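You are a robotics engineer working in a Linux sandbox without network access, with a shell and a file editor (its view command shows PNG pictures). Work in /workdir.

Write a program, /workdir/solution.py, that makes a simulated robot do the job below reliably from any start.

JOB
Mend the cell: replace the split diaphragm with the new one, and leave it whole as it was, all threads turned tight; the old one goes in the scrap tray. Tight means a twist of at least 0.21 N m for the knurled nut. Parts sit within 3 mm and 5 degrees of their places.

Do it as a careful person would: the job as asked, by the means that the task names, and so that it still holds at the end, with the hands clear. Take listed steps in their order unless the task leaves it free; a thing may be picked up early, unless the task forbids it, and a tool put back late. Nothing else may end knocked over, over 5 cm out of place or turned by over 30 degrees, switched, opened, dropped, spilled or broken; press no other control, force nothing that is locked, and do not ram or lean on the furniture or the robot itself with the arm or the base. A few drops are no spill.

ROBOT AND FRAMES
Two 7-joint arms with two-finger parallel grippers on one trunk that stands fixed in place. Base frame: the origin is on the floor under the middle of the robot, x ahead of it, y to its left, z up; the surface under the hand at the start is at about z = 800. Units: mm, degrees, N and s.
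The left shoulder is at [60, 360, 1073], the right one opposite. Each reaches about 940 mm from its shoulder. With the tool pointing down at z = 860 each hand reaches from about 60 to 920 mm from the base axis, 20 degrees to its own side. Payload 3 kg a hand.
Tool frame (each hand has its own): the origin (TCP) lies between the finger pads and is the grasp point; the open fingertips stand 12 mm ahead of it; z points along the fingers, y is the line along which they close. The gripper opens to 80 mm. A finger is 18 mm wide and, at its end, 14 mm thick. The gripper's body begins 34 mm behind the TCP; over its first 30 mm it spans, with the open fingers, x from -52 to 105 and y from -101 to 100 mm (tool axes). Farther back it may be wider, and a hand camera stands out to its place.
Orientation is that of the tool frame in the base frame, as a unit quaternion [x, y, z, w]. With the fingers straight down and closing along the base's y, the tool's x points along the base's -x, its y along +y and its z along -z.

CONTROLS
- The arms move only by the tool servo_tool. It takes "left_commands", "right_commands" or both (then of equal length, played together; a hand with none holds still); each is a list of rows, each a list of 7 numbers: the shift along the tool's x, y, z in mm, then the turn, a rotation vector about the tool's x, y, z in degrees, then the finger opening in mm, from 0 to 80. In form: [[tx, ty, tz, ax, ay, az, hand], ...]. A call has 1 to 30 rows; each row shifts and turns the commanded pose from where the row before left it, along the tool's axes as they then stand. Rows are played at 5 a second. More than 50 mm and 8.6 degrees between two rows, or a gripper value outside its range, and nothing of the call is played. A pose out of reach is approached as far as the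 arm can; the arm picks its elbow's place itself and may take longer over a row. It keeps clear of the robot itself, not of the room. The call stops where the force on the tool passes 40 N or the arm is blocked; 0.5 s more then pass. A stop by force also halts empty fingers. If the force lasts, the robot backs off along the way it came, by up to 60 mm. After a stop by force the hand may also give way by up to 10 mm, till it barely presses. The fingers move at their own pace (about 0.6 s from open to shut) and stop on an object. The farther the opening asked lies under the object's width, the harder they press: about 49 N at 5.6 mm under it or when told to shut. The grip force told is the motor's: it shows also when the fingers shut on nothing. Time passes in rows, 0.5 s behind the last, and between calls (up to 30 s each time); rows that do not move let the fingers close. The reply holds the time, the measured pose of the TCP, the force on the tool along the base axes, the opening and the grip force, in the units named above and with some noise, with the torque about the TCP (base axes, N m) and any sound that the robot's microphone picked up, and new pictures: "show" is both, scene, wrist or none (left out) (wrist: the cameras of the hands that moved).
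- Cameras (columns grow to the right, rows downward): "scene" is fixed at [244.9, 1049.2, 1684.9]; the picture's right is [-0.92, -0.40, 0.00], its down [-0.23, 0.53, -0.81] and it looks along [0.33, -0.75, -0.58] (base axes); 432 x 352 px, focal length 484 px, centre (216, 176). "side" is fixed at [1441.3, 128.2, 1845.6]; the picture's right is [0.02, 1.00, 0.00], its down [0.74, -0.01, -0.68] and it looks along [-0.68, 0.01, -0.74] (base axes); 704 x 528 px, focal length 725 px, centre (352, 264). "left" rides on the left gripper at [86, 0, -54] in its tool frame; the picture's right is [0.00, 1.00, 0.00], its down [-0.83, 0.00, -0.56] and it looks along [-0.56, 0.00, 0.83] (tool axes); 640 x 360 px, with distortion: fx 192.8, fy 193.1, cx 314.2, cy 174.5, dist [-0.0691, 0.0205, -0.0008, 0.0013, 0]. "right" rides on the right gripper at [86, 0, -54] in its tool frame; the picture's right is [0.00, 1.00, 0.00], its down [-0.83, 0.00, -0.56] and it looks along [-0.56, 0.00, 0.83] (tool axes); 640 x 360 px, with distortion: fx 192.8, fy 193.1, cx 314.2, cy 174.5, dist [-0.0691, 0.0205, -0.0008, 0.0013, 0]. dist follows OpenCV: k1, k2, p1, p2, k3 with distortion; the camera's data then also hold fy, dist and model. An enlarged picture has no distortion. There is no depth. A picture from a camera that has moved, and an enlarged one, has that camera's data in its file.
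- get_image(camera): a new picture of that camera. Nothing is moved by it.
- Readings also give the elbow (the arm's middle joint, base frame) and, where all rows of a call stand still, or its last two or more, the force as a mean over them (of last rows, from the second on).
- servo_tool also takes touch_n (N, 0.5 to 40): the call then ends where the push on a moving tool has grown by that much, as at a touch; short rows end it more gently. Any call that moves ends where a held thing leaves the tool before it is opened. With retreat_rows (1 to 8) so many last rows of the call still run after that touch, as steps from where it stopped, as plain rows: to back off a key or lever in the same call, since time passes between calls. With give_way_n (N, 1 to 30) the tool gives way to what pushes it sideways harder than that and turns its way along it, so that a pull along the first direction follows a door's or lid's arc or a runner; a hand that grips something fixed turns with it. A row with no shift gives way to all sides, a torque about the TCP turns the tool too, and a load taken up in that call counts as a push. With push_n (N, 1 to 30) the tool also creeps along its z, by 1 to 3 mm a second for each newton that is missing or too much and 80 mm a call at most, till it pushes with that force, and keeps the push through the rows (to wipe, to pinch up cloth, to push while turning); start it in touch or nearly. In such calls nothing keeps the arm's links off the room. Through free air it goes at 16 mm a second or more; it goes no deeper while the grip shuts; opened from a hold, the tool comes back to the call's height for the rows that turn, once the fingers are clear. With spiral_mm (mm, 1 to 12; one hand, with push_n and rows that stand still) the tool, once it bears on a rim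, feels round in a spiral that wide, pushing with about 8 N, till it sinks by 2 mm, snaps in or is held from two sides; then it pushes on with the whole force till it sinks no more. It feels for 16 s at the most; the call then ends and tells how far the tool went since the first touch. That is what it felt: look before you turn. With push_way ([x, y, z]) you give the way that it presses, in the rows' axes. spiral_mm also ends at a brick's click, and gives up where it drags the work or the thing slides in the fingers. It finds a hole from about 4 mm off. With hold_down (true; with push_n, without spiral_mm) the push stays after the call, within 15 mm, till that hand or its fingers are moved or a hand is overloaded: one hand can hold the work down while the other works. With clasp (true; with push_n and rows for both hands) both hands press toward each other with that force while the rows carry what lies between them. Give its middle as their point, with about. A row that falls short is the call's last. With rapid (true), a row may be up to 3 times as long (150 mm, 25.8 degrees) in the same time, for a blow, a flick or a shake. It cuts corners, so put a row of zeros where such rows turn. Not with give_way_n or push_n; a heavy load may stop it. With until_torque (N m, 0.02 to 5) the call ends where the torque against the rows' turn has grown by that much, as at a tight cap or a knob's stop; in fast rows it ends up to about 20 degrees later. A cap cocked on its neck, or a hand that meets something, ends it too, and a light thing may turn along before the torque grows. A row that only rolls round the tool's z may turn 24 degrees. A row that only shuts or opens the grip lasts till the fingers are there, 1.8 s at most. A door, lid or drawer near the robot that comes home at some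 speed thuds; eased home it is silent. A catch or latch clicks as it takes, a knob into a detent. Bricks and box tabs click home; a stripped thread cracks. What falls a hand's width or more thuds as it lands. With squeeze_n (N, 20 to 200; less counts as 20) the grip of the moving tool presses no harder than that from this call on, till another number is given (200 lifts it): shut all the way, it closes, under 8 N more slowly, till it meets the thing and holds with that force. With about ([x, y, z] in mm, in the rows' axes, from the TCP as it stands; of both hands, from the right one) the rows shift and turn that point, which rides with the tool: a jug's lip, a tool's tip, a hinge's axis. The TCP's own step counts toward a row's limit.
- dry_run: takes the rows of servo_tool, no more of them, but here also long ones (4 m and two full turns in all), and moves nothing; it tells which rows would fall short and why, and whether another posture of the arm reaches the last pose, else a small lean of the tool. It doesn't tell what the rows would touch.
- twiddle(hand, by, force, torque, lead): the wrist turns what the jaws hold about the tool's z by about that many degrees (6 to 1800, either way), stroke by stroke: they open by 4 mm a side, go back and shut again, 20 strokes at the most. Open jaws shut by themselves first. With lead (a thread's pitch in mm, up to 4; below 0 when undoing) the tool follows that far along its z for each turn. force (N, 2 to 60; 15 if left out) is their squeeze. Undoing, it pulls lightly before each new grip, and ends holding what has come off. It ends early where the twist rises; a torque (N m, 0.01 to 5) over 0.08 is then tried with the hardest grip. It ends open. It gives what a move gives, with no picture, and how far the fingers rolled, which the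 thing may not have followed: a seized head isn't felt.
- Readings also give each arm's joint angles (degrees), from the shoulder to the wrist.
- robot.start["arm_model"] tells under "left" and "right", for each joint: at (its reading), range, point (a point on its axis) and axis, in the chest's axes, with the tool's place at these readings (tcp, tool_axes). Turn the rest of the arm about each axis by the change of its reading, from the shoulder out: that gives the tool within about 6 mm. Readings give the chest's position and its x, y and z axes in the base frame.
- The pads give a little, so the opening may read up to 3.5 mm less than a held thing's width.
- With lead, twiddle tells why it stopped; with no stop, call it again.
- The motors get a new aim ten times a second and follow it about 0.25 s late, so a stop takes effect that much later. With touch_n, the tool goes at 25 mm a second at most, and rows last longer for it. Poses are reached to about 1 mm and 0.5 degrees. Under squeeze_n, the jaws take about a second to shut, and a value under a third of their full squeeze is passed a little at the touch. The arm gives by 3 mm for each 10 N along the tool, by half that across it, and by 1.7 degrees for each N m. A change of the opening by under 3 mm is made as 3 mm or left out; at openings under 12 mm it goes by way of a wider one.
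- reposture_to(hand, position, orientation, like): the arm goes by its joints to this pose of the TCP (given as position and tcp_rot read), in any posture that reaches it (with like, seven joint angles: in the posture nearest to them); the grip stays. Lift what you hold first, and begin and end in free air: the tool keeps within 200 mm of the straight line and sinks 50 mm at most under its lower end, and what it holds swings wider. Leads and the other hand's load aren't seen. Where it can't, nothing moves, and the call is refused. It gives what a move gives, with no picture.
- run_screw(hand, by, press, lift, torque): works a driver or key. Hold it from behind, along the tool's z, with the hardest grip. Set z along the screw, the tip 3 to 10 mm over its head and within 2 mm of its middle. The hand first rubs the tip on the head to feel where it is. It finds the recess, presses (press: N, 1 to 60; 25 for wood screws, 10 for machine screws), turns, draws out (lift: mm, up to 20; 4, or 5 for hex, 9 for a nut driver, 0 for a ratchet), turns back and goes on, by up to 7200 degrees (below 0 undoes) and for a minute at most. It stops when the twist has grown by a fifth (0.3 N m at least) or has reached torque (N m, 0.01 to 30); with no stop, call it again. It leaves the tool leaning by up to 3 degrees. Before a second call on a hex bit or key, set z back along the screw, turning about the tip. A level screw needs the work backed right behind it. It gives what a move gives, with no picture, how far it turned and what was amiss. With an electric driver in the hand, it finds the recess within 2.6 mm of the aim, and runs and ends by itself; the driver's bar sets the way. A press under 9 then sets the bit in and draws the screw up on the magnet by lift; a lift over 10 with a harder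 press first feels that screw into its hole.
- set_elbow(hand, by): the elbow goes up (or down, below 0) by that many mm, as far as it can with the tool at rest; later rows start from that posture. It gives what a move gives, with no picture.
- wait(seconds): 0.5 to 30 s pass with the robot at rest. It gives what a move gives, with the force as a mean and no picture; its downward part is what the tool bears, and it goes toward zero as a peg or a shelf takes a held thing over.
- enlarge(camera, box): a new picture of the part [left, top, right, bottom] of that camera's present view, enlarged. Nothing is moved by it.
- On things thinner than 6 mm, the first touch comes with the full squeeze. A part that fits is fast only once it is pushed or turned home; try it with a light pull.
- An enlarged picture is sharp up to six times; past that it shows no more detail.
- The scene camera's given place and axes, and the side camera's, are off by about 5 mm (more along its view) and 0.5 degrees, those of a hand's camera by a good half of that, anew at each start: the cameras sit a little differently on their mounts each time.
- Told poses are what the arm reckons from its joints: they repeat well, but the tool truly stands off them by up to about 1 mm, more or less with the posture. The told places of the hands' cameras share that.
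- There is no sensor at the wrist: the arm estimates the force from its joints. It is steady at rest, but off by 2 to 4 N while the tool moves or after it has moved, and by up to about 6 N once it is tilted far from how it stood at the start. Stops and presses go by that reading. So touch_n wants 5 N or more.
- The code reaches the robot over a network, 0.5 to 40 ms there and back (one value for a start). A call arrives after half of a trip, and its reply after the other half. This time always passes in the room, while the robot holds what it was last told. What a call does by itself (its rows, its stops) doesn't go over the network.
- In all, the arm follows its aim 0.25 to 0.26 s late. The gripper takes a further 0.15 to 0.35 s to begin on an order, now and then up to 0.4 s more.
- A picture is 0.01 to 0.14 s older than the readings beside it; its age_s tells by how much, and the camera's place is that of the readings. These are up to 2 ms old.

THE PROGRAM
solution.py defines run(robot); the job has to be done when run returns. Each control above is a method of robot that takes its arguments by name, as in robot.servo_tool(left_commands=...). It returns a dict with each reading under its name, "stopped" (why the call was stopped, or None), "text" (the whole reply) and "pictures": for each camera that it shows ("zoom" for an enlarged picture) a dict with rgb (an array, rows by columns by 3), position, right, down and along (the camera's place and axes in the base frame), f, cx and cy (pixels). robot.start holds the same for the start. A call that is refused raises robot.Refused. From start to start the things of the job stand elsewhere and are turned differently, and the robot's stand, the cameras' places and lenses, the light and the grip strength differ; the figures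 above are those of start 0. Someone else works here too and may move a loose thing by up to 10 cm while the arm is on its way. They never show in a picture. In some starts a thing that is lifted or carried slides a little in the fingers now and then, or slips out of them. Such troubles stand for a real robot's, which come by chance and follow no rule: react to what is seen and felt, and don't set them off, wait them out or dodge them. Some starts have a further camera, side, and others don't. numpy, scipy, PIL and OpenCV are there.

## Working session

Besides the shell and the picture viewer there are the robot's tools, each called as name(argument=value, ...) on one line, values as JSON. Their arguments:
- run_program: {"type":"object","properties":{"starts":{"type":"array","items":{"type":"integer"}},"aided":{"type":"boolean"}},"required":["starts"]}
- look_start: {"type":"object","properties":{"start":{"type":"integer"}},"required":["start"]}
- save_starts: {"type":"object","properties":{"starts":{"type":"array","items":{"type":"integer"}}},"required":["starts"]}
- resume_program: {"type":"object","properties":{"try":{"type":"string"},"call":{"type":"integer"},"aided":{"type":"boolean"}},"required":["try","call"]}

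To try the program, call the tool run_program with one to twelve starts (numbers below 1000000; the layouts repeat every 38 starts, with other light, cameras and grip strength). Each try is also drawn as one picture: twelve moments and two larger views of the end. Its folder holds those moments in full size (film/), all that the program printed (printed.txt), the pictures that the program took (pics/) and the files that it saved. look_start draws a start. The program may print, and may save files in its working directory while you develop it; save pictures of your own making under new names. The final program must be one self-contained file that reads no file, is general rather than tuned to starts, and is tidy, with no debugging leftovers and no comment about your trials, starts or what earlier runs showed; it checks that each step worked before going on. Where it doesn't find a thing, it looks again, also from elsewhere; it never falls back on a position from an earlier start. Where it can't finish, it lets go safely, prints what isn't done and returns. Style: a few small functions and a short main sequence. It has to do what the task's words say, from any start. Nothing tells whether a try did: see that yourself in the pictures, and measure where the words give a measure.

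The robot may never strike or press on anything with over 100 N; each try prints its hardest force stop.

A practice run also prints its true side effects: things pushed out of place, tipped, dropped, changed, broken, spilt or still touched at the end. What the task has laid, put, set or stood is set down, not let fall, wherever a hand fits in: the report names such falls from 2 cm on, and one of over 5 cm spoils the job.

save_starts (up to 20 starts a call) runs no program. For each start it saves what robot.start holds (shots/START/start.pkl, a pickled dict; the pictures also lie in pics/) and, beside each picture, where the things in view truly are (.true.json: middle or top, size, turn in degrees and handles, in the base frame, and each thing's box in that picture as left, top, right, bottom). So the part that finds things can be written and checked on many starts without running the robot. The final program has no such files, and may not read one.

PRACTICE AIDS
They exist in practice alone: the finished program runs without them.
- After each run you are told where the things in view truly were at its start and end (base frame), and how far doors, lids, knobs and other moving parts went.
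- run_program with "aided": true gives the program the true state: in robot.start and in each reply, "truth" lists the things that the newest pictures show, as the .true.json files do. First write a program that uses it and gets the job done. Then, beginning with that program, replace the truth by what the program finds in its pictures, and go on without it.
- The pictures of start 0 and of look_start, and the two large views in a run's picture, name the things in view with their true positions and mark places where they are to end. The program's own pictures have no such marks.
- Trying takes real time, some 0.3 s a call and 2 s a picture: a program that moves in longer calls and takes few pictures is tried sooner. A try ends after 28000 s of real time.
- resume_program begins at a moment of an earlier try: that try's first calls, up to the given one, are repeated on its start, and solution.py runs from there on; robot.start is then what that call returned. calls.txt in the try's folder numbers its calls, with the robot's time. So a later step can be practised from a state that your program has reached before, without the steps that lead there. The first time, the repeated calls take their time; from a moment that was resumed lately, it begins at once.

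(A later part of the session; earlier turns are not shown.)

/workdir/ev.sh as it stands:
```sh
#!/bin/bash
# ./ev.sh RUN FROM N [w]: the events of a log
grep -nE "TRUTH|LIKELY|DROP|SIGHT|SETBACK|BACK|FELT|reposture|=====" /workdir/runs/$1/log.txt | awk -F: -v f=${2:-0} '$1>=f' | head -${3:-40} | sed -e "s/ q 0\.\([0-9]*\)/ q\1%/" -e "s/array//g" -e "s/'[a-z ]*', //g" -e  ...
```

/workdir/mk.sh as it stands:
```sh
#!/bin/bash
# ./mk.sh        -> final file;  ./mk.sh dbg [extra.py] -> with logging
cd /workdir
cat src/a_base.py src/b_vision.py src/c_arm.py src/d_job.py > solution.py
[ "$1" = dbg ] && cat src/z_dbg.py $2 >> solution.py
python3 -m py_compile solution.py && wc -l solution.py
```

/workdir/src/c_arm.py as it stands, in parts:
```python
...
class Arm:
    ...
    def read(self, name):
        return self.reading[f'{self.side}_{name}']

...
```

run_program(starts=[380,382,387,388,389,390,392,399,400,409,413,417])

```text
start 380: the program ran to its end; ended at 924 s after 546 calls; force stops 0; side effects: none; picture: runs/026_start380/film.png
truly, at the start (base frame, mm): new diaphragm middle [762.0, 31.0, 805.0], turned 168.0 degrees; clamp flange middle [742.0, 154.0, 869.0], turned -93.0 degrees; knurled nut middle [783.0, 152.0, 876.0], turned -93.0 degrees; knurled nut middle [700.0, 109.0, 876.0], turned -93.0 degrees; knurled nut middle [705.0, 203.0, 876.0], turned -93.0 degrees; split diaphragm middle [729.0, 155.0, 852.0], turned -93.0 degrees; scrap tray top [590.0, -39.0, 803.0], turned 157.0 degrees; scrap tray middle [590.0, -39.0, 815.0], turned 157.0 degrees
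truly, at the end (base frame, mm): new diaphragm middle [729.0, 154.0, 852.0], turned -116.0 degrees; clamp flange middle [743.0, 154.0, 869.0], turned -93.0 degrees; knurled nut middle [783.0, 152.0, 876.0], turned -63.0 degrees; knurled nut middle [700.0, 109.0, 876.0], turned -72.0 degrees; knurled nut middle [705.0, 203.0, 876.0], turned -66.0 degrees; split diaphragm middle [590.0, -40.0, 809.0], turned -149.0 degrees; scrap tray top [590.0, -39.0, 803.0], turned 157.0 degrees; retest tray middle [624.0, -486.0, 817.0], turned -95.0 degrees
A try to fit the new diaphragm failed: the new diaphragm does not go home.
A try to fit the new diaphragm failed: the new diaphragm does not go home.
The cell is mended.

start 382: the program ran to its end; ended at 1046 s after 598 calls; force stops 0; side effects: none; picture: runs/026_start382/film.png
truly, at the start (base frame, mm): new diaphragm middle [672.0, 82.0, 805.0], turned 119.0 degrees; clamp flange middle [771.0, 225.0, 869.0], turned -83.0 degrees; knurled nut middle [811.0, 230.0, 876.0], turned -83.0 degrees; knurled nut middle [737.0, 174.0, 876.0], turned -83.0 degrees; knurled nut middle [726.0, 266.0, 876.0], turned -83.0 degrees; split diaphragm middle [758.0, 223.0, 852.0], turned -83.0 degrees; scrap tray top [787.0, -46.0, 803.0], turned -178.0 degrees; scrap tray middle [787.0, -46.0, 815.0], turned -178.0 degrees; retest tray middle [764.0, -426.0, 817.0], turned -85.0 degrees
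truly, at the end (base frame, mm): new diaphragm middle [758.0, 223.0, 852.0], turned 49.0 degrees; clamp flange middle [771.0, 225.0, 869.0], turned -83.0 degrees; knurled nut middle [811.0, 230.0, 876.0], turned -40.0 degrees; knurled nut middle [737.0, 174.0, 876.0], turned -112.0 degrees; knurled nut middle [726.0, 266.0, 876.0], turned -52.0 degrees; split diaphragm middle [787.0, -47.0, 809.0], turned -60.0 degrees; scrap tray top [787.0, -47.0, 803.0], turned -178.0 degrees
truly, parts that move: lab balance tare button slides from 0 (shut) to 2 (open) mm: -0 at the start, -0 to -0 on the way, -0 at the end
A try to lay the nut aside failed: the nut slipped out of the fingers.
A try to screw a nut on failed: the nut slipped out of the fingers.
A try to tighten a nut failed: a nut does not come tight.
A try to tighten a nut failed: a nut does not come tight.
A try to tighten a nut failed: a nut does not come tight.
The cell is mended.

start 387: the program ran to its end; ended at 888 s after 498 calls; force stops 0; side effects: none; picture: runs/026_start387/film.png
truly, at the start (base frame, mm): new diaphragm middle [864.0, 149.0, 805.0], turned 16.0 degrees; clamp flange middle [796.0, 294.0, 869.0], turned -83.0 degrees; knurled nut middle [836.0, 299.0, 876.0], turned -83.0 degrees; knurled nut middle [761.0, 243.0, 876.0], turned -83.0 degrees; knurled nut middle [750.0, 336.0, 876.0], turned -83.0 degrees; split diaphragm middle [782.0, 293.0, 852.0], turned -83.0 degrees; scrap tray top [692.0, 34.0, 803.0], turned -20.0 degrees; scrap tray middle [692.0, 34.0, 815.0], turned -20.0 degrees; retest tray middle [791.0, -356.0, 817.0], turned -85.0 degrees
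truly, at the end (base frame, mm): new diaphragm middle [782.0, 293.0, 852.0], turned -16.0 degrees; clamp flange middle [796.0, 294.0, 869.0], turned -83.0 degrees; knurled nut middle [836.0, 299.0, 876.0], turned -45.0 degrees; knurled nut middle [761.0, 243.0, 876.0], turned -68.0 degrees; knurled nut middle [750.0, 336.0, 876.0], turned -51.0 degrees; split diaphragm middle [693.0, 35.0, 809.0], turned -147.0 degrees; scrap tray top [692.0, 34.0, 803.0], turned -20.0 degrees
A try to screw a nut on failed: the nut is not where it was expected.
The cell is mended.

start 388: the program ran to its end; ended at 829 s after 452 calls; force stops 1, the hardest at 40 N; side effects: none; picture: runs/026_start388/film.png
truly, at the start (base frame, mm): new diaphragm middle [760.0, 81.0, 805.0], turned 66.0 degrees; clamp flange middle [655.0, 111.0, 869.0], turned -90.0 degrees; knurled nut middle [695.0, 111.0, 876.0], turned -90.0 degrees; knurled nut middle [614.0, 64.0, 876.0], turned -90.0 degrees; knurled nut middle [615.0, 158.0, 876.0], turned -90.0 degrees; split diaphragm middle [641.0, 111.0, 852.0], turned -90.0 degrees; scrap tray top [620.0, -219.0, 803.0], turned -90.0 degrees; scrap tray middle [620.0, -219.0, 815.0], turned -90.0 degrees; retest tray middle [569.0, -534.0, 817.0], turned -92.0 degrees
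truly, at the end (base frame, mm): new diaphragm middle [642.0, 111.0, 852.0], turned -1.0 degrees; clamp flange middle [655.0, 111.0, 869.0], turned -90.0 degrees; knurled nut middle [695.0, 111.0, 876.0], turned -179.0 degrees; knurled nut middle [614.0, 64.0, 876.0], turned -71.0 degrees; knurled nut middle [615.0, 158.0, 876.0], turned -58.0 degrees; split diaphragm middle [622.0, -220.0, 809.0], turned -91.0 degrees; scrap tray top [620.0, -219.0, 803.0], turned -90.0 degrees; retest tray middle [569.0, -534.0, 817.0], turned -92.0 degrees
truly, parts that move: lab balance tare button slides from 0 (shut) to 2 (open) mm: -0 at the start, -0 to -0 on the way, -0 at the end
The cell is mended.

start 389: the program ran to its end; ended at 1022 s after 592 calls; force stops 0; side effects: none; picture: runs/026_start389/film.png
truly, at the start (base frame, mm): new diaphragm middle [784.0, -139.0, 805.0], turned 30.0 degrees; clamp flange middle [763.0, 44.0, 869.0], turned -93.0 degrees; knurled nut middle [804.0, 41.0, 876.0], turned -93.0 degrees; knurled nut middle [720.0, -1.0, 876.0], turned -93.0 degrees; knurled nut middle [725.0, 92.0, 876.0], turned -93.0 degrees; split diaphragm middle [750.0, 44.0, 852.0], turned -93.0 degrees; scrap tray top [711.0, -284.0, 803.0], turned -93.0 degrees; scrap tray middle [711.0, -284.0, 815.0], turned -93.0 degrees; retest tray middle [644.0, -596.0, 817.0], turned -95.0 degrees
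truly, at the end (base frame, mm): new diaphragm middle [750.0, 44.0, 852.0], turned 87.0 degrees; clamp flange middle [763.0, 44.0, 869.0], turned -93.0 degrees; knurled nut middle [804.0, 41.0, 876.0], turned 11.0 degrees; knurled nut middle [720.0, -1.0, 876.0], turned -66.0 degrees; knurled nut middle [725.0, 92.0, 876.0], turned -63.0 degrees; split diaphragm middle [714.0, -284.0, 809.0], turned -99.0 degrees; scrap tray top [712.0, -284.0, 803.0], turned -93.0 degrees; retest tray middle [644.0, -596.0, 817.0], turned -95.0 degrees
truly, parts that move: lab balance tare button slides from 0 (shut) to 2 (open) mm: -0 at the start, -0 to -0 on the way, -0 at the end
A try to fit the flange failed: the fingers missed the flange.
A try to tighten a nut failed: a nut does not come tight.
A try to tighten a nut failed: a nut does not come tight.
The cell is mended.

start 390: the program ran to its end; ended at 856 s after 465 calls; force stops 0; side effects: none; picture: runs/026_start390/film.png
truly, at the start (base frame, mm): new diaphragm middle [767.0, -14.0, 805.0], turned -69.0 degrees; clamp flange middle [663.0, 67.0, 869.0], turned -87.0 degrees; knurled nut middle [704.0, 69.0, 876.0], turned -87.0 degrees; knurled nut middle [625.0, 18.0, 876.0], turned -87.0 degrees; knurled nut middle [621.0, 112.0, 876.0], turned -87.0 degrees; split diaphragm middle [650.0, 66.0, 852.0], turned -87.0 degrees; scrap tray top [645.0, -264.0, 803.0], turned -87.0 degrees; scrap tray middle [645.0, -264.0, 815.0], turned -87.0 degrees
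truly, at the end (base frame, mm): new diaphragm middle [650.0, 66.0, 852.0], turned 148.0 degrees; clamp flange middle [664.0, 67.0, 869.0], turned -87.0 degrees; knurled nut middle [704.0, 69.0, 876.0], turned -72.0 degrees; knurled nut middle [625.0, 18.0, 876.0], turned -62.0 degrees; knurled nut middle [621.0, 112.0, 876.0], turned -64.0 degrees; split diaphragm middle [648.0, -265.0, 809.0], turned -90.0 degrees; scrap tray top [646.0, -264.0, 803.0], turned -87.0 degrees; retest tray middle [610.0, -581.0, 817.0], turned -89.0 degrees
truly, parts that move: lab balance tare button slides from 0 (shut) to 2 (open) mm: -0 at the start, -0 to -0 on the way, -0 at the end
The cell is mended.

start 392: the program ran to its end; ended at 858 s after 473 calls; force stops 0; side effects: none; picture: runs/026_start392/film.png
truly, at the start (base frame, mm): new diaphragm middle [667.0, -98.0, 805.0], turned 60.0 degrees; clamp flange middle [645.0, 67.0, 869.0], turned -87.0 degrees; knurled nut middle [686.0, 69.0, 876.0], turned -87.0 degrees; knurled nut middle [607.0, 18.0, 876.0], turned -87.0 degrees; knurled nut middle [603.0, 112.0, 876.0], turned -87.0 degrees; split diaphragm middle [632.0, 66.0, 852.0], turned -87.0 degrees; scrap tray top [506.0, -115.0, 803.0], turned 64.0 degrees; scrap tray middle [506.0, -115.0, 815.0], turned 64.0 degrees
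truly, at the end (base frame, mm): new diaphragm middle [632.0, 66.0, 852.0], turned 92.0 degrees; clamp flange middle [645.0, 67.0, 869.0], turned -88.0 degrees; knurled nut middle [686.0, 69.0, 876.0], turned -62.0 degrees; knurled nut middle [607.0, 18.0, 876.0], turned -64.0 degrees; knurled nut middle [603.0, 112.0, 876.0], turned -66.0 degrees; split diaphragm middle [505.0, -114.0, 809.0], turned -117.0 degrees; scrap tray top [506.0, -115.0, 803.0], turned 64.0 degrees; retest tray middle [590.0, -581.0, 817.0], turned -89.0 degrees
The cell is mended.

start 399: the program ran to its end; ended at 901 s after 527 calls; force stops 0; side effects: none; picture: runs/026_start399/film.png
truly, at the start (base frame, mm): new diaphragm middle [806.0, -14.0, 805.0], turned 27.0 degrees; clamp flange middle [726.0, 160.0, 869.0], turned -89.0 degrees; knurled nut middle [766.0, 161.0, 876.0], turned -89.0 degrees; knurled nut middle [686.0, 113.0, 876.0], turned -89.0 degrees; knurled nut middle [684.0, 206.0, 876.0], turned -89.0 degrees; split diaphragm middle [712.0, 160.0, 852.0], turned -89.0 degrees; scrap tray top [663.0, -60.0, 803.0], turned 159.0 degrees; scrap tray middle [663.0, -60.0, 815.0], turned 159.0 degrees; leaflet middle [959.0, 79.0, 933.0], turned -89.0 degrees
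truly, at the end (base frame, mm): new diaphragm middle [712.0, 160.0, 852.0], turned -10.0 degrees; clamp flange middle [726.0, 160.0, 869.0], turned -89.0 degrees; knurled nut middle [766.0, 161.0, 876.0], turned -45.0 degrees; knurled nut middle [686.0, 113.0, 876.0], turned -74.0 degrees; knurled nut middle [684.0, 206.0, 876.0], turned -65.0 degrees; split diaphragm middle [666.0, -60.0, 809.0], turned -149.0 degrees; scrap tray top [664.0, -60.0, 803.0], turned 159.0 degrees; retest tray middle [654.0, -486.0, 817.0], turned -91.0 degrees
A try to screw a nut on failed: the fingers missed the nut.
The cell is mended.

start 400: the program ran to its end; ended at 1146 s after 594 calls; force stops 0; side effects: none; picture: runs/026_start400/film.png
truly, at the start (base frame, mm): new diaphragm middle [683.0, 108.0, 805.0], turned 130.0 degrees; clamp flange middle [761.0, 234.0, 869.0], turned -88.0 degrees; knurled nut middle [802.0, 235.0, 876.0], turned -88.0 degrees; knurled nut middle [723.0, 185.0, 876.0], turned -88.0 degrees; knurled nut middle [719.0, 279.0, 876.0], turned -88.0 degrees; split diaphragm middle [748.0, 233.0, 852.0], turned -88.0 degrees; scrap tray top [813.0, 44.0, 803.0], turned -6.0 degrees; scrap tray middle [813.0, 44.0, 815.0], turned -6.0 degrees
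truly, at the end (base frame, mm): new diaphragm middle [748.0, 233.0, 852.0], turned 58.0 degrees; clamp flange middle [762.0, 234.0, 869.0], turned -88.0 degrees; knurled nut middle [802.0, 235.0, 876.0], turned -62.0 degrees; knurled nut middle [723.0, 185.0, 876.0], turned -55.0 degrees; knurled nut middle [719.0, 279.0, 876.0], turned -60.0 degrees; split diaphragm middle [812.0, 46.0, 809.0], turned -69.0 degrees; scrap tray top [814.0, 43.0, 803.0], turned -6.0 degrees
truly, parts that move: lab balance tare button slides from 0 (shut) to 2 (open) mm: -0 at the start, -0 to -0 on the way, -0 at the end; lab balance side door slides from 0 (shut) to 108 (open) mm: 0 at the start, 0 to 0 on the way, 0 at the end
A try to lift the flange off failed: the flange slipped out of the fingers.
A try to lift the flange off failed: the left arm fell short.
A try to lift the flange off failed: the left arm fell short.
A try to lift the flange off failed: the left arm fell short.
The cell is mended.

start 409: the program ran to its end; ended at 939 s after 501 calls; force stops 0; side effects: none; picture: runs/026_start409/film.png
truly, at the start (base frame, mm): new diaphragm middle [719.0, 19.0, 805.0], turned 24.0 degrees; clamp flange middle [766.0, 174.0, 869.0], turned -91.0 degrees; knurled nut middle [807.0, 173.0, 876.0], turned -91.0 degrees; knurled nut middle [725.0, 128.0, 876.0], turned -91.0 degrees; knurled nut middle [726.0, 221.0, 876.0], turned -91.0 degrees; split diaphragm middle [753.0, 174.0, 852.0], turned -91.0 degrees; scrap tray top [727.0, -155.0, 803.0], turned -91.0 degrees; scrap tray middle [727.0, -155.0, 815.0], turned -91.0 degrees
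truly, at the end (base frame, mm): new diaphragm middle [753.0, 174.0, 852.0], turned 89.0 degrees; clamp flange middle [766.0, 174.0, 869.0], turned -91.0 degrees; knurled nut middle [807.0, 173.0, 876.0], turned -59.0 degrees; knurled nut middle [725.0, 128.0, 876.0], turned -59.0 degrees; knurled nut middle [726.0, 221.0, 876.0], turned -54.0 degrees; split diaphragm middle [728.0, -154.0, 809.0], turned -116.0 degrees; scrap tray top [728.0, -155.0, 803.0], turned -91.0 degrees; retest tray middle [672.0, -470.0, 817.0], turned -93.0 degrees
truly, parts that move: lab balance tare button slides from 0 (shut) to 2 (open) mm: -0 at the start, -0 to -0 on the way, -0 at the end
A try to lay the nut aside failed: the nut slipped out of the fingers.
A try to scrap the split diaphragm failed: the split diaphragm slipped out of the fingers.
A try to fit the flange failed: the flange slipped out of the fingers.
The cell is mended.

start 413: the program ran to its end; ended at 1169 s after 613 calls; force stops 0; side effects: none; picture: runs/026_start413/film.png
truly, at the start (base frame, mm): new diaphragm middle [767.0, 153.0, 805.0], turned -7.0 degrees; clamp flange middle [661.0, 60.0, 869.0], turned -90.0 degrees; knurled nut middle [702.0, 60.0, 876.0], turned -90.0 degrees; knurled nut middle [620.0, 13.0, 876.0], turned -90.0 degrees; knurled nut middle [621.0, 107.0, 876.0], turned -90.0 degrees; split diaphragm middle [648.0, 60.0, 852.0], turned -90.0 degrees; scrap tray top [626.0, -270.0, 803.0], turned -90.0 degrees; scrap tray middle [626.0, -270.0, 815.0], turned -90.0 degrees
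truly, at the end (base frame, mm): new diaphragm middle [647.0, 60.0, 852.0], turned 2.0 degrees; clamp flange middle [661.0, 60.0, 869.0], turned -90.0 degrees; knurled nut middle [702.0, 60.0, 876.0], turned 67.0 degrees; knurled nut middle [620.0, 13.0, 876.0], turned -45.0 degrees; knurled nut middle [621.0, 107.0, 876.0], turned -177.0 degrees; split diaphragm middle [628.0, -269.0, 809.0], turned -96.0 degrees; scrap tray top [626.0, -270.0, 803.0], turned -90.0 degrees; retest tray middle [574.0, -585.0, 817.0], turned -92.0 degrees
truly, parts that move: lab balance tare button slides from 0 (shut) to 2 (open) mm: -0 at the start, -0 to -0 on the way, -0 at the end
A try to lay the nut aside failed: the nut slipped out of the fingers.
A try to lay the nut aside failed: the nut slipped out of the fingers.
A try to screw a nut on failed: the nut slipped out of the fingers.
A try to screw a nut on failed: the nut slipped out of the fingers.
A try to tighten a nut failed: a nut does not come tight.
A try to tighten a nut failed: a nut does not come tight.
The cell is mended.

start 417: the program ran to its end; ended at 1014 s after 633 calls; force stops 0; side effects: none; picture: runs/026_start417/film.png
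truly, at the start (base frame, mm): new diaphragm middle [604.0, -85.0, 805.0], turned -174.0 degrees; clamp flange middle [745.0, -4.0, 869.0], turned -96.0 degrees; knurled nut middle [786.0, -9.0, 876.0], turned -96.0 degrees; knurled nut middle [700.0, -46.0, 876.0], turned -96.0 degrees; knurled nut middle [711.0, 46.0, 876.0], turned -96.0 degrees; split diaphragm middle [732.0, -3.0, 852.0], turned -96.0 degrees; scrap tray top [704.0, -287.0, 803.0], turned 12.0 degrees; scrap tray middle [704.0, -287.0, 815.0], turned 12.0 degrees
truly, at the end (base frame, mm): new diaphragm middle [733.0, -4.0, 852.0], turned 128.0 degrees; clamp flange middle [746.0, -5.0, 869.0], turned -96.0 degrees; knurled nut middle [786.0, -9.0, 876.0], turned -13.0 degrees; knurled nut middle [700.0, -46.0, 876.0], turned -74.0 degrees; knurled nut middle [711.0, 46.0, 876.0], turned -78.0 degrees; split diaphragm middle [704.0, -288.0, 809.0], turned -172.0 degrees; scrap tray top [704.0, -287.0, 803.0], turned 12.0 degrees; retest tray middle [591.0, -636.0, 817.0], turned -98.0 degrees
truly, parts that move: lab balance tare button slides from 0 (shut) to 2 (open) mm: -0 at the start, -0 to -0 on the way, -0 at the end
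A try to tighten a nut failed: a nut does not come tight.
The cell is mended.
```

```bash
cd /workdir && ls runs/026_start388; head -5 runs/026_start388/calls.txt; grep -n -i "force\|stop" runs/026_start388/calls.txt | head; cat tw.py; ls runs | tail -70 | tr '\n' ' '
```

```text
calls.txt
film
film.png
pics
printed.txt
solution.py
1 3.5 s servo_tool
2 5.8 s servo_tool
3 5.9 s get_image
4 8.3 s servo_tool
5 8.3 s enlarge
import re,sys,numpy as np
for run in sys.argv[1:]:
    log=open(f'runs/{run}/log.txt').read()
    for part in log.split('===== tighten a nut')[1:]:
        for seg in part.split("{'squeeze_n': 45}")[1:]:
            R=re.findall(r'T \[([^\]]*)\] o ([\d.]+) ([\d.]+) j \[([^\]]*)\]',seg)
            T=[];O=[]
            for t,o,g,j in R:
                T.append(float(t.split(',')[2])); O.append(float(o))
                if float(o)>30: break
            print(run[9:],' '.join('%d'%round(100*t) for t in T[:-1]),'| free %d'%round(100*T[-1]), 'grip',R[1][2])
016_start10 016_start13 016_start2 016_start20 016_start9 017_start1 018_start45 018_start46 018_start47 018_start50 018_start57 018_start65 018_start67 018_start70 018_start71 018_start74 018_start75 018_start76 019_start0 019_start13 019_start23 019_start5 020_start103 020_start46 020_start65 020_start67 020_start70 020_start74 020_start76 020_start85 020_start86 020_start89 020_start95 020_start96 021_start67 022_start0 022_start12 022_start13 022_start23 022_start25 022_start30 022_start7 022_start8 023_start1 023_start10 023_start14 023_start17 023_start20 023_start27 023_start29 023_start3 023_start30 023_start34 023_start37 023_start9 024_start30 025_start1 025_start9 026_start380 026_start382 026_start387 026_start388 026_start389 026_start390 026_start392 026_start399 026_start400 026_start409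 026_start413 026_start417 
```

View /workdir/runs/026_start388/film.png

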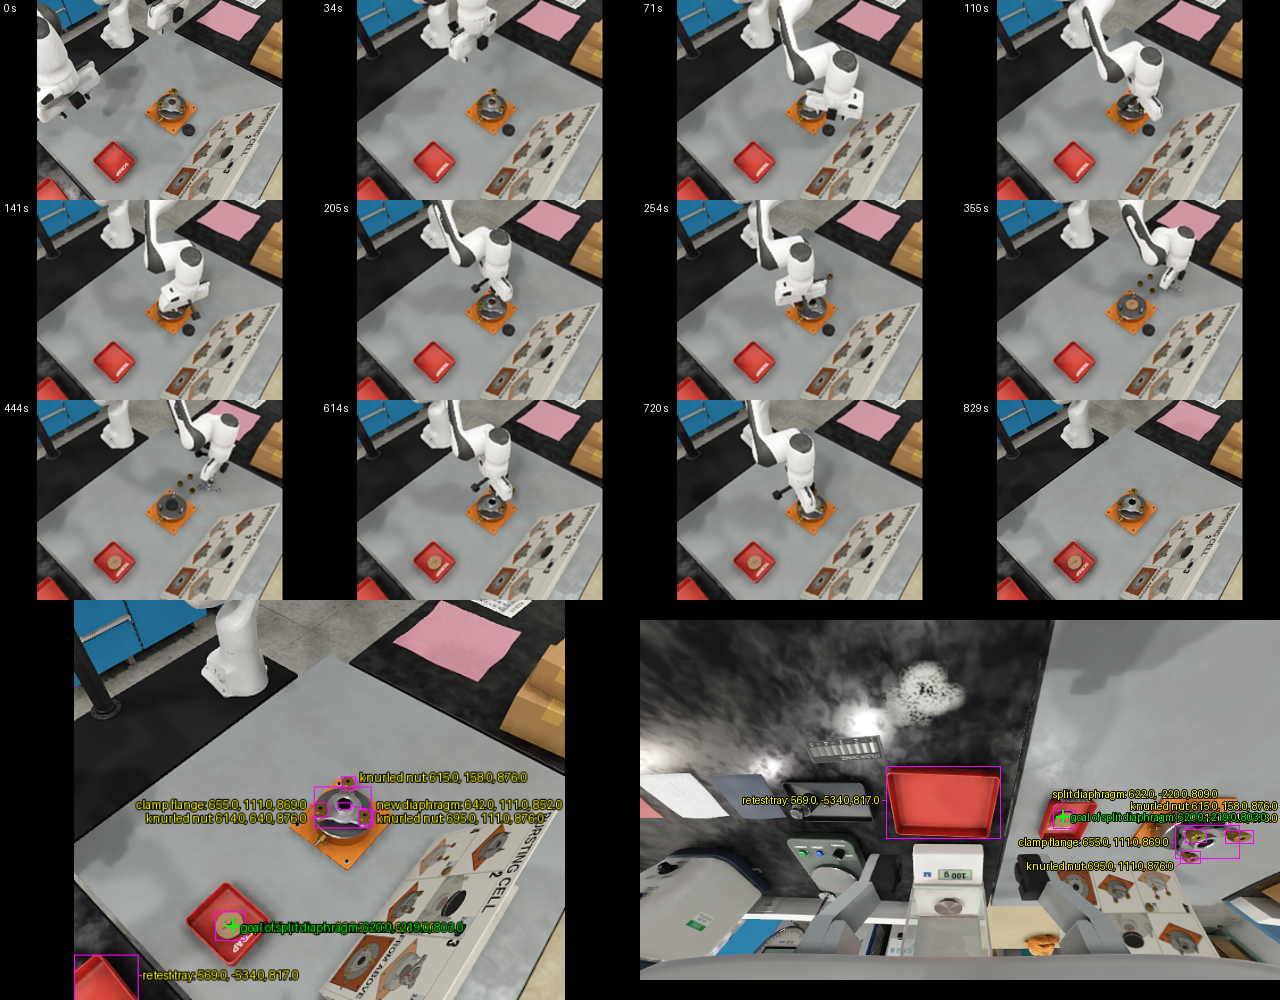

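```bash
cd /workdir && cp solution.py old/solution_026.py && ./mk.sh dbg
```

```text
1374 solution.py
```

run_program(starts=[380,382,387,388,389,399,400,413,417], aided=true)

```text
start 380: the program ran to its end; ended at 868 s after 501 calls; force stops 0; side effects: none; picture: runs/027_start380/film.png
truly, at the start (base frame, mm): new diaphragm middle [762.0, 31.0, 805.0], turned 168.0 degrees; clamp flange middle [742.0, 154.0, 869.0], turned -93.0 degrees; knurled nut middle [783.0, 152.0, 876.0], turned -93.0 degrees; knurled nut middle [700.0, 109.0, 876.0], turned -93.0 degrees; knurled nut middle [705.0, 203.0, 876.0], turned -93.0 degrees; split diaphragm middle [729.0, 155.0, 852.0], turned -93.0 degrees; scrap tray top [590.0, -39.0, 803.0], turned 157.0 degrees; scrap tray middle [590.0, -39.0, 815.0], turned 157.0 degrees
truly, at the end (base frame, mm): new diaphragm middle [729.0, 154.0, 852.0], turned -116.0 degrees; clamp flange middle [742.0, 154.0, 869.0], turned -93.0 degrees; knurled nut middle [783.0, 152.0, 876.0], turned -61.0 degrees; knurled nut middle [700.0, 109.0, 876.0], turned -69.0 degrees; knurled nut middle [705.0, 203.0, 876.0], turned -65.0 degrees; split diaphragm middle [591.0, -40.0, 809.0], turned -143.0 degrees; scrap tray top [591.0, -39.0, 803.0], turned 157.0 degrees; retest tray middle [624.0, -486.0, 817.0], turned -95.0 degrees
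The cell is mended.

start 382: the program ran to its end; ended at 864 s after 460 calls; force stops 0; side effects: none; picture: runs/027_start382/film.png
truly, at the start (base frame, mm): new diaphragm middle [672.0, 82.0, 805.0], turned 119.0 degrees; clamp flange middle [771.0, 225.0, 869.0], turned -83.0 degrees; knurled nut middle [811.0, 230.0, 876.0], turned -83.0 degrees; knurled nut middle [737.0, 174.0, 876.0], turned -83.0 degrees; knurled nut middle [726.0, 266.0, 876.0], turned -83.0 degrees; split diaphragm middle [758.0, 223.0, 852.0], turned -83.0 degrees; scrap tray top [787.0, -46.0, 803.0], turned -178.0 degrees; scrap tray middle [787.0, -46.0, 815.0], turned -178.0 degrees; retest tray middle [764.0, -426.0, 817.0], turned -85.0 degrees
truly, at the end (base frame, mm): new diaphragm middle [757.0, 223.0, 852.0], turned 107.0 degrees; clamp flange middle [771.0, 225.0, 869.0], turned -83.0 degrees; knurled nut middle [811.0, 230.0, 876.0], turned -43.0 degrees; knurled nut middle [737.0, 174.0, 876.0], turned -62.0 degrees; knurled nut middle [726.0, 266.0, 876.0], turned 26.0 degrees; split diaphragm middle [787.0, -46.0, 809.0], turned -60.0 degrees; scrap tray top [787.0, -47.0, 803.0], turned -178.0 degrees
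A try to lay the nut aside failed: the nut slipped out of the fingers.
The cell is mended.

start 387: the program ran to its end; ended at 829 s after 446 calls; force stops 0; side effects: none; picture: runs/027_start387/film.png
truly, at the start (base frame, mm): new diaphragm middle [864.0, 149.0, 805.0], turned 16.0 degrees; clamp flange middle [796.0, 294.0, 869.0], turned -83.0 degrees; knurled nut middle [836.0, 299.0, 876.0], turned -83.0 degrees; knurled nut middle [761.0, 243.0, 876.0], turned -83.0 degrees; knurled nut middle [750.0, 336.0, 876.0], turned -83.0 degrees; split diaphragm middle [782.0, 293.0, 852.0], turned -83.0 degrees; scrap tray top [692.0, 34.0, 803.0], turned -20.0 degrees; scrap tray middle [692.0, 34.0, 815.0], turned -20.0 degrees; retest tray middle [791.0, -356.0, 817.0], turned -85.0 degrees
truly, at the end (base frame, mm): new diaphragm middle [782.0, 292.0, 852.0], turned -16.0 degrees; clamp flange middle [796.0, 294.0, 869.0], turned -83.0 degrees; knurled nut middle [836.0, 299.0, 876.0], turned -54.0 degrees; knurled nut middle [761.0, 243.0, 876.0], turned -50.0 degrees; knurled nut middle [750.0, 336.0, 876.0], turned -73.0 degrees; split diaphragm middle [692.0, 35.0, 809.0], turned -147.0 degrees; scrap tray top [692.0, 34.0, 803.0], turned -20.0 degrees
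The cell is mended.

start 388: the program ran to its end; ended at 1057 s after 551 calls; force stops 0; side effects: none; picture: runs/027_start388/film.png
truly, at the start (base frame, mm): new diaphragm middle [760.0, 81.0, 805.0], turned 66.0 degrees; clamp flange middle [655.0, 111.0, 869.0], turned -90.0 degrees; knurled nut middle [695.0, 111.0, 876.0], turned -90.0 degrees; knurled nut middle [614.0, 64.0, 876.0], turned -90.0 degrees; knurled nut middle [615.0, 158.0, 876.0], turned -90.0 degrees; split diaphragm middle [641.0, 111.0, 852.0], turned -90.0 degrees; scrap tray top [620.0, -219.0, 803.0], turned -90.0 degrees; scrap tray middle [620.0, -219.0, 815.0], turned -90.0 degrees; retest tray middle [569.0, -534.0, 817.0], turned -92.0 degrees
truly, at the end (base frame, mm): new diaphragm middle [641.0, 111.0, 852.0], turned 22.0 degrees; clamp flange middle [654.0, 111.0, 869.0], turned -90.0 degrees; knurled nut middle [695.0, 111.0, 876.0], turned -72.0 degrees; knurled nut middle [614.0, 64.0, 876.0], turned -68.0 degrees; knurled nut middle [615.0, 158.0, 876.0], turned -68.0 degrees; split diaphragm middle [620.0, -218.0, 809.0], turned -91.0 degrees; scrap tray top [620.0, -219.0, 803.0], turned -90.0 degrees; retest tray middle [569.0, -534.0, 817.0], turned -92.0 degrees
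truly, parts that move: lab balance tare button slides from 0 (shut) to 2 (open) mm: -0 at the start, -0 to -0 on the way, -0 at the end
A try to fit the new diaphragm failed: the new diaphragm slipped out of the fingers.
A try to fit the new diaphragm failed: something is in the way of the new diaphragm.
A try to fit the new diaphragm failed: the new diaphragm slipped out of the fingers.
The cell is mended.

start 389: the program ran to its end; ended at 979 s after 549 calls; force stops 0; side effects: none; picture: runs/027_start389/film.png
truly, at the start (base frame, mm): new diaphragm middle [784.0, -139.0, 805.0], turned 30.0 degrees; clamp flange middle [763.0, 44.0, 869.0], turned -93.0 degrees; knurled nut middle [804.0, 41.0, 876.0], turned -93.0 degrees; knurled nut middle [720.0, -1.0, 876.0], turned -93.0 degrees; knurled nut middle [725.0, 92.0, 876.0], turned -93.0 degrees; split diaphragm middle [750.0, 44.0, 852.0], turned -93.0 degrees; scrap tray top [711.0, -284.0, 803.0], turned -93.0 degrees; scrap tray middle [711.0, -284.0, 815.0], turned -93.0 degrees; retest tray middle [644.0, -596.0, 817.0], turned -95.0 degrees
truly, at the end (base frame, mm): new diaphragm middle [750.0, 44.0, 852.0], turned 42.0 degrees; clamp flange middle [763.0, 44.0, 869.0], turned -93.0 degrees; knurled nut middle [804.0, 41.0, 876.0], turned 9.0 degrees; knurled nut middle [720.0, -1.0, 876.0], turned -69.0 degrees; knurled nut middle [725.0, 92.0, 876.0], turned -63.0 degrees; split diaphragm middle [712.0, -285.0, 809.0], turned -94.0 degrees; scrap tray top [712.0, -284.0, 803.0], turned -93.0 degrees; retest tray middle [644.0, -596.0, 817.0], turned -95.0 degrees
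truly, parts that move: lab balance tare button slides from 0 (shut) to 2 (open) mm: -0 at the start, -0 to -0 on the way, -0 at the end
The cell is mended.

start 399: the program ran to its end; ended at 850 s after 491 calls; force stops 0; side effects: none; picture: runs/027_start399/film.png
truly, at the start (base frame, mm): new diaphragm middle [806.0, -14.0, 805.0], turned 27.0 degrees; clamp flange middle [726.0, 160.0, 869.0], turned -89.0 degrees; knurled nut middle [766.0, 161.0, 876.0], turned -89.0 degrees; knurled nut middle [686.0, 113.0, 876.0], turned -89.0 degrees; knurled nut middle [684.0, 206.0, 876.0], turned -89.0 degrees; split diaphragm middle [712.0, 160.0, 852.0], turned -89.0 degrees; scrap tray top [663.0, -60.0, 803.0], turned 159.0 degrees; scrap tray middle [663.0, -60.0, 815.0], turned 159.0 degrees; leaflet middle [959.0, 79.0, 933.0], turned -89.0 degrees
truly, at the end (base frame, mm): new diaphragm middle [712.0, 161.0, 852.0], turned -1.0 degrees; clamp flange middle [726.0, 161.0, 869.0], turned -89.0 degrees; knurled nut middle [766.0, 161.0, 876.0], turned -52.0 degrees; knurled nut middle [686.0, 113.0, 876.0], turned -75.0 degrees; knurled nut middle [684.0, 206.0, 876.0], turned -64.0 degrees; split diaphragm middle [664.0, -59.0, 809.0], turned -149.0 degrees; scrap tray top [663.0, -60.0, 803.0], turned 159.0 degrees; retest tray middle [654.0, -486.0, 817.0], turned -91.0 degrees
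The cell is mended.

start 400: the program ran to its end; ended at 1007 s after 551 calls; force stops 1, the hardest at 40 N; side effects: none; picture: runs/027_start400/film.png
truly, at the start (base frame, mm): new diaphragm middle [683.0, 108.0, 805.0], turned 130.0 degrees; clamp flange middle [761.0, 234.0, 869.0], turned -88.0 degrees; knurled nut middle [802.0, 235.0, 876.0], turned -88.0 degrees; knurled nut middle [723.0, 185.0, 876.0], turned -88.0 degrees; knurled nut middle [719.0, 279.0, 876.0], turned -88.0 degrees; split diaphragm middle [748.0, 233.0, 852.0], turned -88.0 degrees; scrap tray top [813.0, 44.0, 803.0], turned -6.0 degrees; scrap tray middle [813.0, 44.0, 815.0], turned -6.0 degrees
truly, at the end (base frame, mm): new diaphragm middle [747.0, 233.0, 852.0], turned 123.0 degrees; clamp flange middle [762.0, 234.0, 869.0], turned -87.0 degrees; knurled nut middle [802.0, 235.0, 876.0], turned -50.0 degrees; knurled nut middle [723.0, 185.0, 876.0], turned -55.0 degrees; knurled nut middle [719.0, 279.0, 876.0], turned -58.0 degrees; split diaphragm middle [813.0, 45.0, 809.0], turned -70.0 degrees; scrap tray top [814.0, 43.0, 803.0], turned -6.0 degrees
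A try to fit the new diaphragm failed: the new diaphragm does not come free.
A try to fit the new diaphragm failed: the new diaphragm does not go home.
A try to fit the new diaphragm failed: the new diaphragm slipped out of the fingers.
A try to fit the new diaphragm failed: the new diaphragm does not come free.
A try to fit the new diaphragm failed: the new diaphragm slipped out of the fingers.
A try to screw a nut on failed: the nut slipped out of the fingers.
The cell is mended.

start 413: the program ran to its end; ended at 886 s after 489 calls; force stops 0; side effects: none; picture: runs/027_start413/film.png
truly, at the start (base frame, mm): new diaphragm middle [767.0, 153.0, 805.0], turned -7.0 degrees; clamp flange middle [661.0, 60.0, 869.0], turned -90.0 degrees; knurled nut middle [702.0, 60.0, 876.0], turned -90.0 degrees; knurled nut middle [620.0, 13.0, 876.0], turned -90.0 degrees; knurled nut middle [621.0, 107.0, 876.0], turned -90.0 degrees; split diaphragm middle [648.0, 60.0, 852.0], turned -90.0 degrees; scrap tray top [626.0, -270.0, 803.0], turned -90.0 degrees; scrap tray middle [626.0, -270.0, 815.0], turned -90.0 degrees
truly, at the end (base frame, mm): new diaphragm middle [647.0, 60.0, 852.0], turned -7.0 degrees; clamp flange middle [661.0, 60.0, 869.0], turned -90.0 degrees; knurled nut middle [702.0, 60.0, 876.0], turned -66.0 degrees; knurled nut middle [620.0, 13.0, 876.0], turned -68.0 degrees; knurled nut middle [621.0, 107.0, 876.0], turned -76.0 degrees; split diaphragm middle [626.0, -269.0, 809.0], turned -99.0 degrees; scrap tray top [626.0, -270.0, 803.0], turned -90.0 degrees; retest tray middle [574.0, -585.0, 817.0], turned -92.0 degrees
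truly, parts that move: lab balance tare button slides from 0 (shut) to 2 (open) mm: -0 at the start, -0 to -0 on the way, -0 at the end
A try to tighten a nut failed: a nut does not come tight.
A try to tighten a nut failed: a nut does not come tight.
A try to tighten a nut failed: a nut does not come tight.
A try to tighten a nut failed: a nut does not come tight.
The cell is mended.

start 417: the program ran to its end; ended at 1019 s after 614 calls; force stops 0; side effects: none; picture: runs/027_start417/film.png
truly, at the start (base frame, mm): new diaphragm middle [604.0, -85.0, 805.0], turned -174.0 degrees; clamp flange middle [745.0, -4.0, 869.0], turned -96.0 degrees; knurled nut middle [786.0, -9.0, 876.0], turned -96.0 degrees; knurled nut middle [700.0, -46.0, 876.0], turned -96.0 degrees; knurled nut middle [711.0, 46.0, 876.0], turned -96.0 degrees; split diaphragm middle [732.0, -3.0, 852.0], turned -96.0 degrees; scrap tray top [704.0, -287.0, 803.0], turned 12.0 degrees; scrap tray middle [704.0, -287.0, 815.0], turned 12.0 degrees
truly, at the end (base frame, mm): new diaphragm middle [733.0, -2.0, 852.0], turned 127.0 degrees; clamp flange middle [746.0, -5.0, 869.0], turned -96.0 degrees; knurled nut middle [786.0, -9.0, 876.0], turned -12.0 degrees; knurled nut middle [700.0, -46.0, 876.0], turned -84.0 degrees; knurled nut middle [711.0, 46.0, 876.0], turned -84.0 degrees; split diaphragm middle [703.0, -287.0, 809.0], turned -172.0 degrees; scrap tray top [704.0, -287.0, 803.0], turned 12.0 degrees; retest tray middle [591.0, -636.0, 817.0], turned -98.0 degrees
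truly, parts that move: lab balance tare button slides from 0 (shut) to 2 (open) mm: -0 at the start, -0 to -0 on the way, -0 at the end
A try to tighten a nut failed: a nut does not come tight.
The cell is mended.
```

```bash
cd /workdir && python3 tw.py 027_start{380,382,387,388,389,399,400,413,417}
```

```text
380 -3 2 14 13 32 70 53 | free -22 grip 35.3
380 -6 1 0 -18 10 21 48 53 46 44 33 6 21 25 24 -12 -3 2 18 34 45 34 42 40 0 5 2 1 3 -6 3 26 36 55 | free 6 grip 31.2
380 -20 -7 24 19 35 36 58 40 30 36 27 24 25 20 20 -3 -4 11 47 43 29 34 25 39 10 20 1 -12 -21 14 20 36 40 39 | free -5 grip 35.1
382 36 53 69 57 | free 17 grip 33.1
382 30 50 62 72 | free 19 grip 39.0
382 -11 19 12 41 41 58 59 | free 20 grip 38.5
387 -5 15 23 28 41 61 31 66 | free 1 grip 46.1
387 24 29 75 76 | free 21 grip 46.4
387 13 32 38 54 69 | free 7 grip 46.2
388 20 18 -1 23 29 52 50 61 | free 15 grip 45.6
388 -2 -33 6 24 21 32 45 45 61 | free 1 grip 45.7
388 5 27 46 42 70 | free 10 grip 46.3
389 31 29 27 37 27 39 30 45 54 31 65 67 | free 17 grip 36.5
389 40 51 52 46 72 | free 23 grip 36.4
389 24 42 31 64 79 | free 14 grip 36.2
399 -7 18 24 21 22 28 5 8 -8 -7 -18 9 34 35 50 51 58 | free 1 grip 39.5
399 2 -30 15 23 33 25 42 63 56 | free -3 grip 45.7
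399 -7 20 17 -10 -4 28 15 32 45 30 37 36 29 16 22 -3 -9 -6 -5 9 32 54 24 29 9 17 7 2 -7 -22 -28 7 36 47 | free -9 grip 40.6
400 22 32 25 23 43 53 38 23 33 15 25 12 3 4 30 50 68 61 | free 4 grip 43.3
400 -8 26 7 8 -3 32 52 54 67 | free 4 grip 38.3
400 -27 37 29 55 69 | free 0 grip 43.8
413 20 45 54 56 | free 22 grip 34.7
413 32 12 40 59 61 | free 15 grip 33.4
413 12 40 41 19 7 -4 31 57 64 | free 26 grip 31.6
413 16 49 40 24 8 25 49 50 68 | free 9 grip 30.1
413 53 86 80 | free 30 grip 34.9
413 12 46 65 65 | free 30 grip 27.8
413 15 46 67 68 | free 12 grip 34.4
417 1 -2 -2 -1 0 -8 5 6 4 -4 -6 -8 -16 -11 -3 7 -15 -2 3 -5 -14 -22 -5 -13 6 7 -1 -7 12 4 10 -17 -8 7 | free -12 grip 39.7
417 -2 18 3 -4 40 37 12 23 1 -10 3 -1 9 -1 18 30 53 37 39 51 31 30 25 13 -14 -28 -4 22 53 63 68 | free -6 grip 46.4
417 10 6 -3 8 19 14 21 30 38 38 46 68 | free 5 grip 39.2
417 -12 3 -6 -7 29 27 51 54 54 | free -3 grip 39.2
```

```bash
cd /workdir && grep -l -i "crack" runs/*/log.txt runs/*/printed.txt | head; grep -h -o "heard: [a-z ,]*" runs/*/log.txt | sort | uniq -c; cat > /tmp/tn.py <<'E'
import re,sys,glob,numpy as np
D=[];F=[]
for f in glob.glob('/workdir/runs/027*/log.txt'):
    log=open(f).read()
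    for part in log.split('===== ')[1:]:
        if not part.startswith('screw'): continue
        R=re.findall(r'T \[([^\]]*)\] o ([\d.]+) ([-\d.]+) j',part)
        T=np.array([float(t.split(',')[2]) for t,o,g in R]);O=np.array([float(o) for t,o,g in R]);G=np.array([float(g) for t,o,g in R])
        d=[(T[i]-T[i+1],T[i+1]) for i in range(len(T)-1) if G[i]>8 and O[i+1]>33]
        print(f[-12:-8],' '.join('%d'%round(100*x[0]) for x in d))
        D+=[x[0] for x in d[1:-1]];F+=[x[1] for x in d]
print(np.mean(D),np.std(D),np.percentile(D,[0,1,99,100]),np.mean(F),np.std(F),np.percentile(F,[0,1,99,100]))
E
python3 /tmp/tn.py; cat rs.sh; ls runs/027_start413/*.pkl
```

```text
     40 heard: thud
      1 heard: thud, thud
t417 1 11 -19 -5 3 -10 2 -3 2 -3 2 -4 -4 -1 -3 -2 -3 -3 -6
t417 3 -10 3 9 0 -11 -2 -7 2
t417 0 -4 -13 0 -1 3 -3 -3 -3
t388 2 1 -4 -1 -1 2 0 12 0
t388 6 -3 -4 7 2 1 -4 25
t388 -3 3 -2 -2 -2 -2 14 5 7
t400 -4 -3 0 1 4 3 -1 17
t400 -2 2 -3 -4 -3 -9 0 -9 1
t400 3 -3 -4 -5 -2 -7 0 22
t382 -2 -7 -9 -12 -12 1 -8 12 8
t382 -2 3 -10 -8 -1 6 -2 7 21
t382 4 3 -6 -2 2 -4 -9 23
t380 -3 9 4 -11 7 12 -2 16
t380 13 0 7 -7 2 7 -16 5 -9
t380 -1 9 5 10 -3 -4 2 38
t387 -4 -1 -1 -5 -2 -12 13 19
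t387 -1 -17 -5 4 14 -1 -2 -1 14
t387 2 6 0 3 5 -6 6 2 10
t399 1 6 -2 -4 4 6 1 8 -1
t399 -3 -1 -1 1 -3 0 11 21
t399 3 6 -5 -10 -3 2 4 -5 -4
t389 -7 -14 7 -4 2 2 -2 2 -3 -4 -1 -5 -3 0 2 -2 0 14
t389 -2 -3 -10 -3 3 1 -3 22
t389 -8 -1 9 1 -2 0 -3 -4 24
t413 -2 -22 -14 -16 7 -2 2 25
t413 -10 -14 8 -2 -8 -2 -2 0 -4
t413 7 -2 -4 -4 16 3 2 20
-0.01 0.06304458176037098 [-0.22   -0.1708  0.14    0.16  ] 0.049243027888446214 0.11740480886495559 [-0.25 -0.2   0.33  0.37]
#!/bin/bash
# ./rs.sh RUN CALL [extra.py]: a debug build that goes on from a saved state
cd /workdir
python3 -c "
import base64,zlib,sys
print('import base64 as _b, zlib as _z\n_RESUME = _pk.loads(_z.decompress(_b.b64decode(%r)))' % base64.b64encode(zlib.compress(open('runs/$1/state_$2.pkl','rb').read())))" > /tmp/resume.py
./mk.sh dbg "/tmp/resume.py $3"
runs/027_start413/state_118.pkl
runs/027_start413/state_125.pkl
runs/027_start413/state_161.pkl
runs/027_start413/state_168.pkl
runs/027_start413/state_18.pkl
runs/027_start413/state_183.pkl
runs/027_start413/state_203.pkl
runs/027_start413/state_229.pkl
runs/027_start413/state_246.pkl
runs/027_start413/state_298.pkl
runs/027_start413/state_353.pkl
runs/027_start413/state_38.pkl
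runs/027_start413/state_407.pkl
runs/027_start413/state_429.pkl
runs/027_start413/state_459.pkl
runs/027_start413/state_488.pkl
runs/027_start413/state_75.pkl
runs/027_start413/state_82.pkl
runs/027_start413/views.pkl
```

```bash
cd /workdir && ./ev.sh 027_start400 | sed -n '/scrap the split/,/screw a nut/p' | cut -c1-220
```

```text
187: 367 ===== scrap the split diaphragm call 182
190: 372 SIGHT #185 split diaphragm 1 near [747 233 858] -> OK mid [747 232 852] tilt [1 116] yaw 3 q83% e7 [[748,233,852],0]
198: 387 SIGHT #194 split diaphragm 1 near [813 44 849] -> OK mid [814 44 843] tilt [0 72] yaw -41 q92% e8 [[814,45,844],1]
203: 394 SIGHT #199 split diaphragm 1 near [813 44 814] -> OK mid [813 45 809] tilt [0 79] yaw -41 q70% e6 [[813,45,809],0]
205: 396 ===== fit the new diaphragm call 201
208: 401 SIGHT #204 new diaphragm 1 near [683 108 810] -> OK mid [683 108 805] tilt [1 -161] yaw 243 q88% e7 [[683,108,805],0]
215: 409 SETBACK the new diaphragm does not come free
218: 412 SIGHT #213 new diaphragm 1 near [683 108 811] -> OK mid [683 108 805] tilt [0 -141] yaw 243 q90% e7 [[684,108,805],0]
225: 424 SIGHT #220 new diaphragm 1 near [747 233 893] -> OK mid [748 233 888] tilt [1 113] yaw 2 q85% e7 [[748,233,888],0]
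232: 434 SETBACK the new diaphragm does not go home
234: 436 SIGHT #228 new diaphragm 1 near [747 233 893] -> OK mid [746 232 889] tilt [1 170] yaw 1 q84% e7 [[746,233,890],1]
241: 445 SETBACK the new diaphragm slipped out of the fingers
245: 450 TRUTH [[749,237,856],11,[813,45,809],0]
246: 450 LIKELY #238 new diaphragm [[741,236,860],[1007,2,805],[771,236,860]]
249: 456 SIGHT #242 new diaphragm 2 near [741 236 862] -> OK mid [748 236 855] tilt [13 -109] yaw 241 q88% e10 rival 28 9 [[749,237,856],11]
252: 468 SIGHT #245 new diaphragm 1 near [749 237 861] -> OK mid [748 236 855] tilt [12 -113] yaw 241 q69% e6 [[749,237,856],11]
266: 494 TRUTH [[500,0,805],0,[813,45,809],0]
267: 494 LIKELY #259 new diaphragm [[497,0,805],[945,312,805],[692,204,860]]
271: 501 SIGHT #264 new diaphragm 2 near [497 0 807] -> OK mid [500 -0 806] tilt [1 152] yaw 192 q97% e11 rival 165 8 [[500,0,805],0]
```

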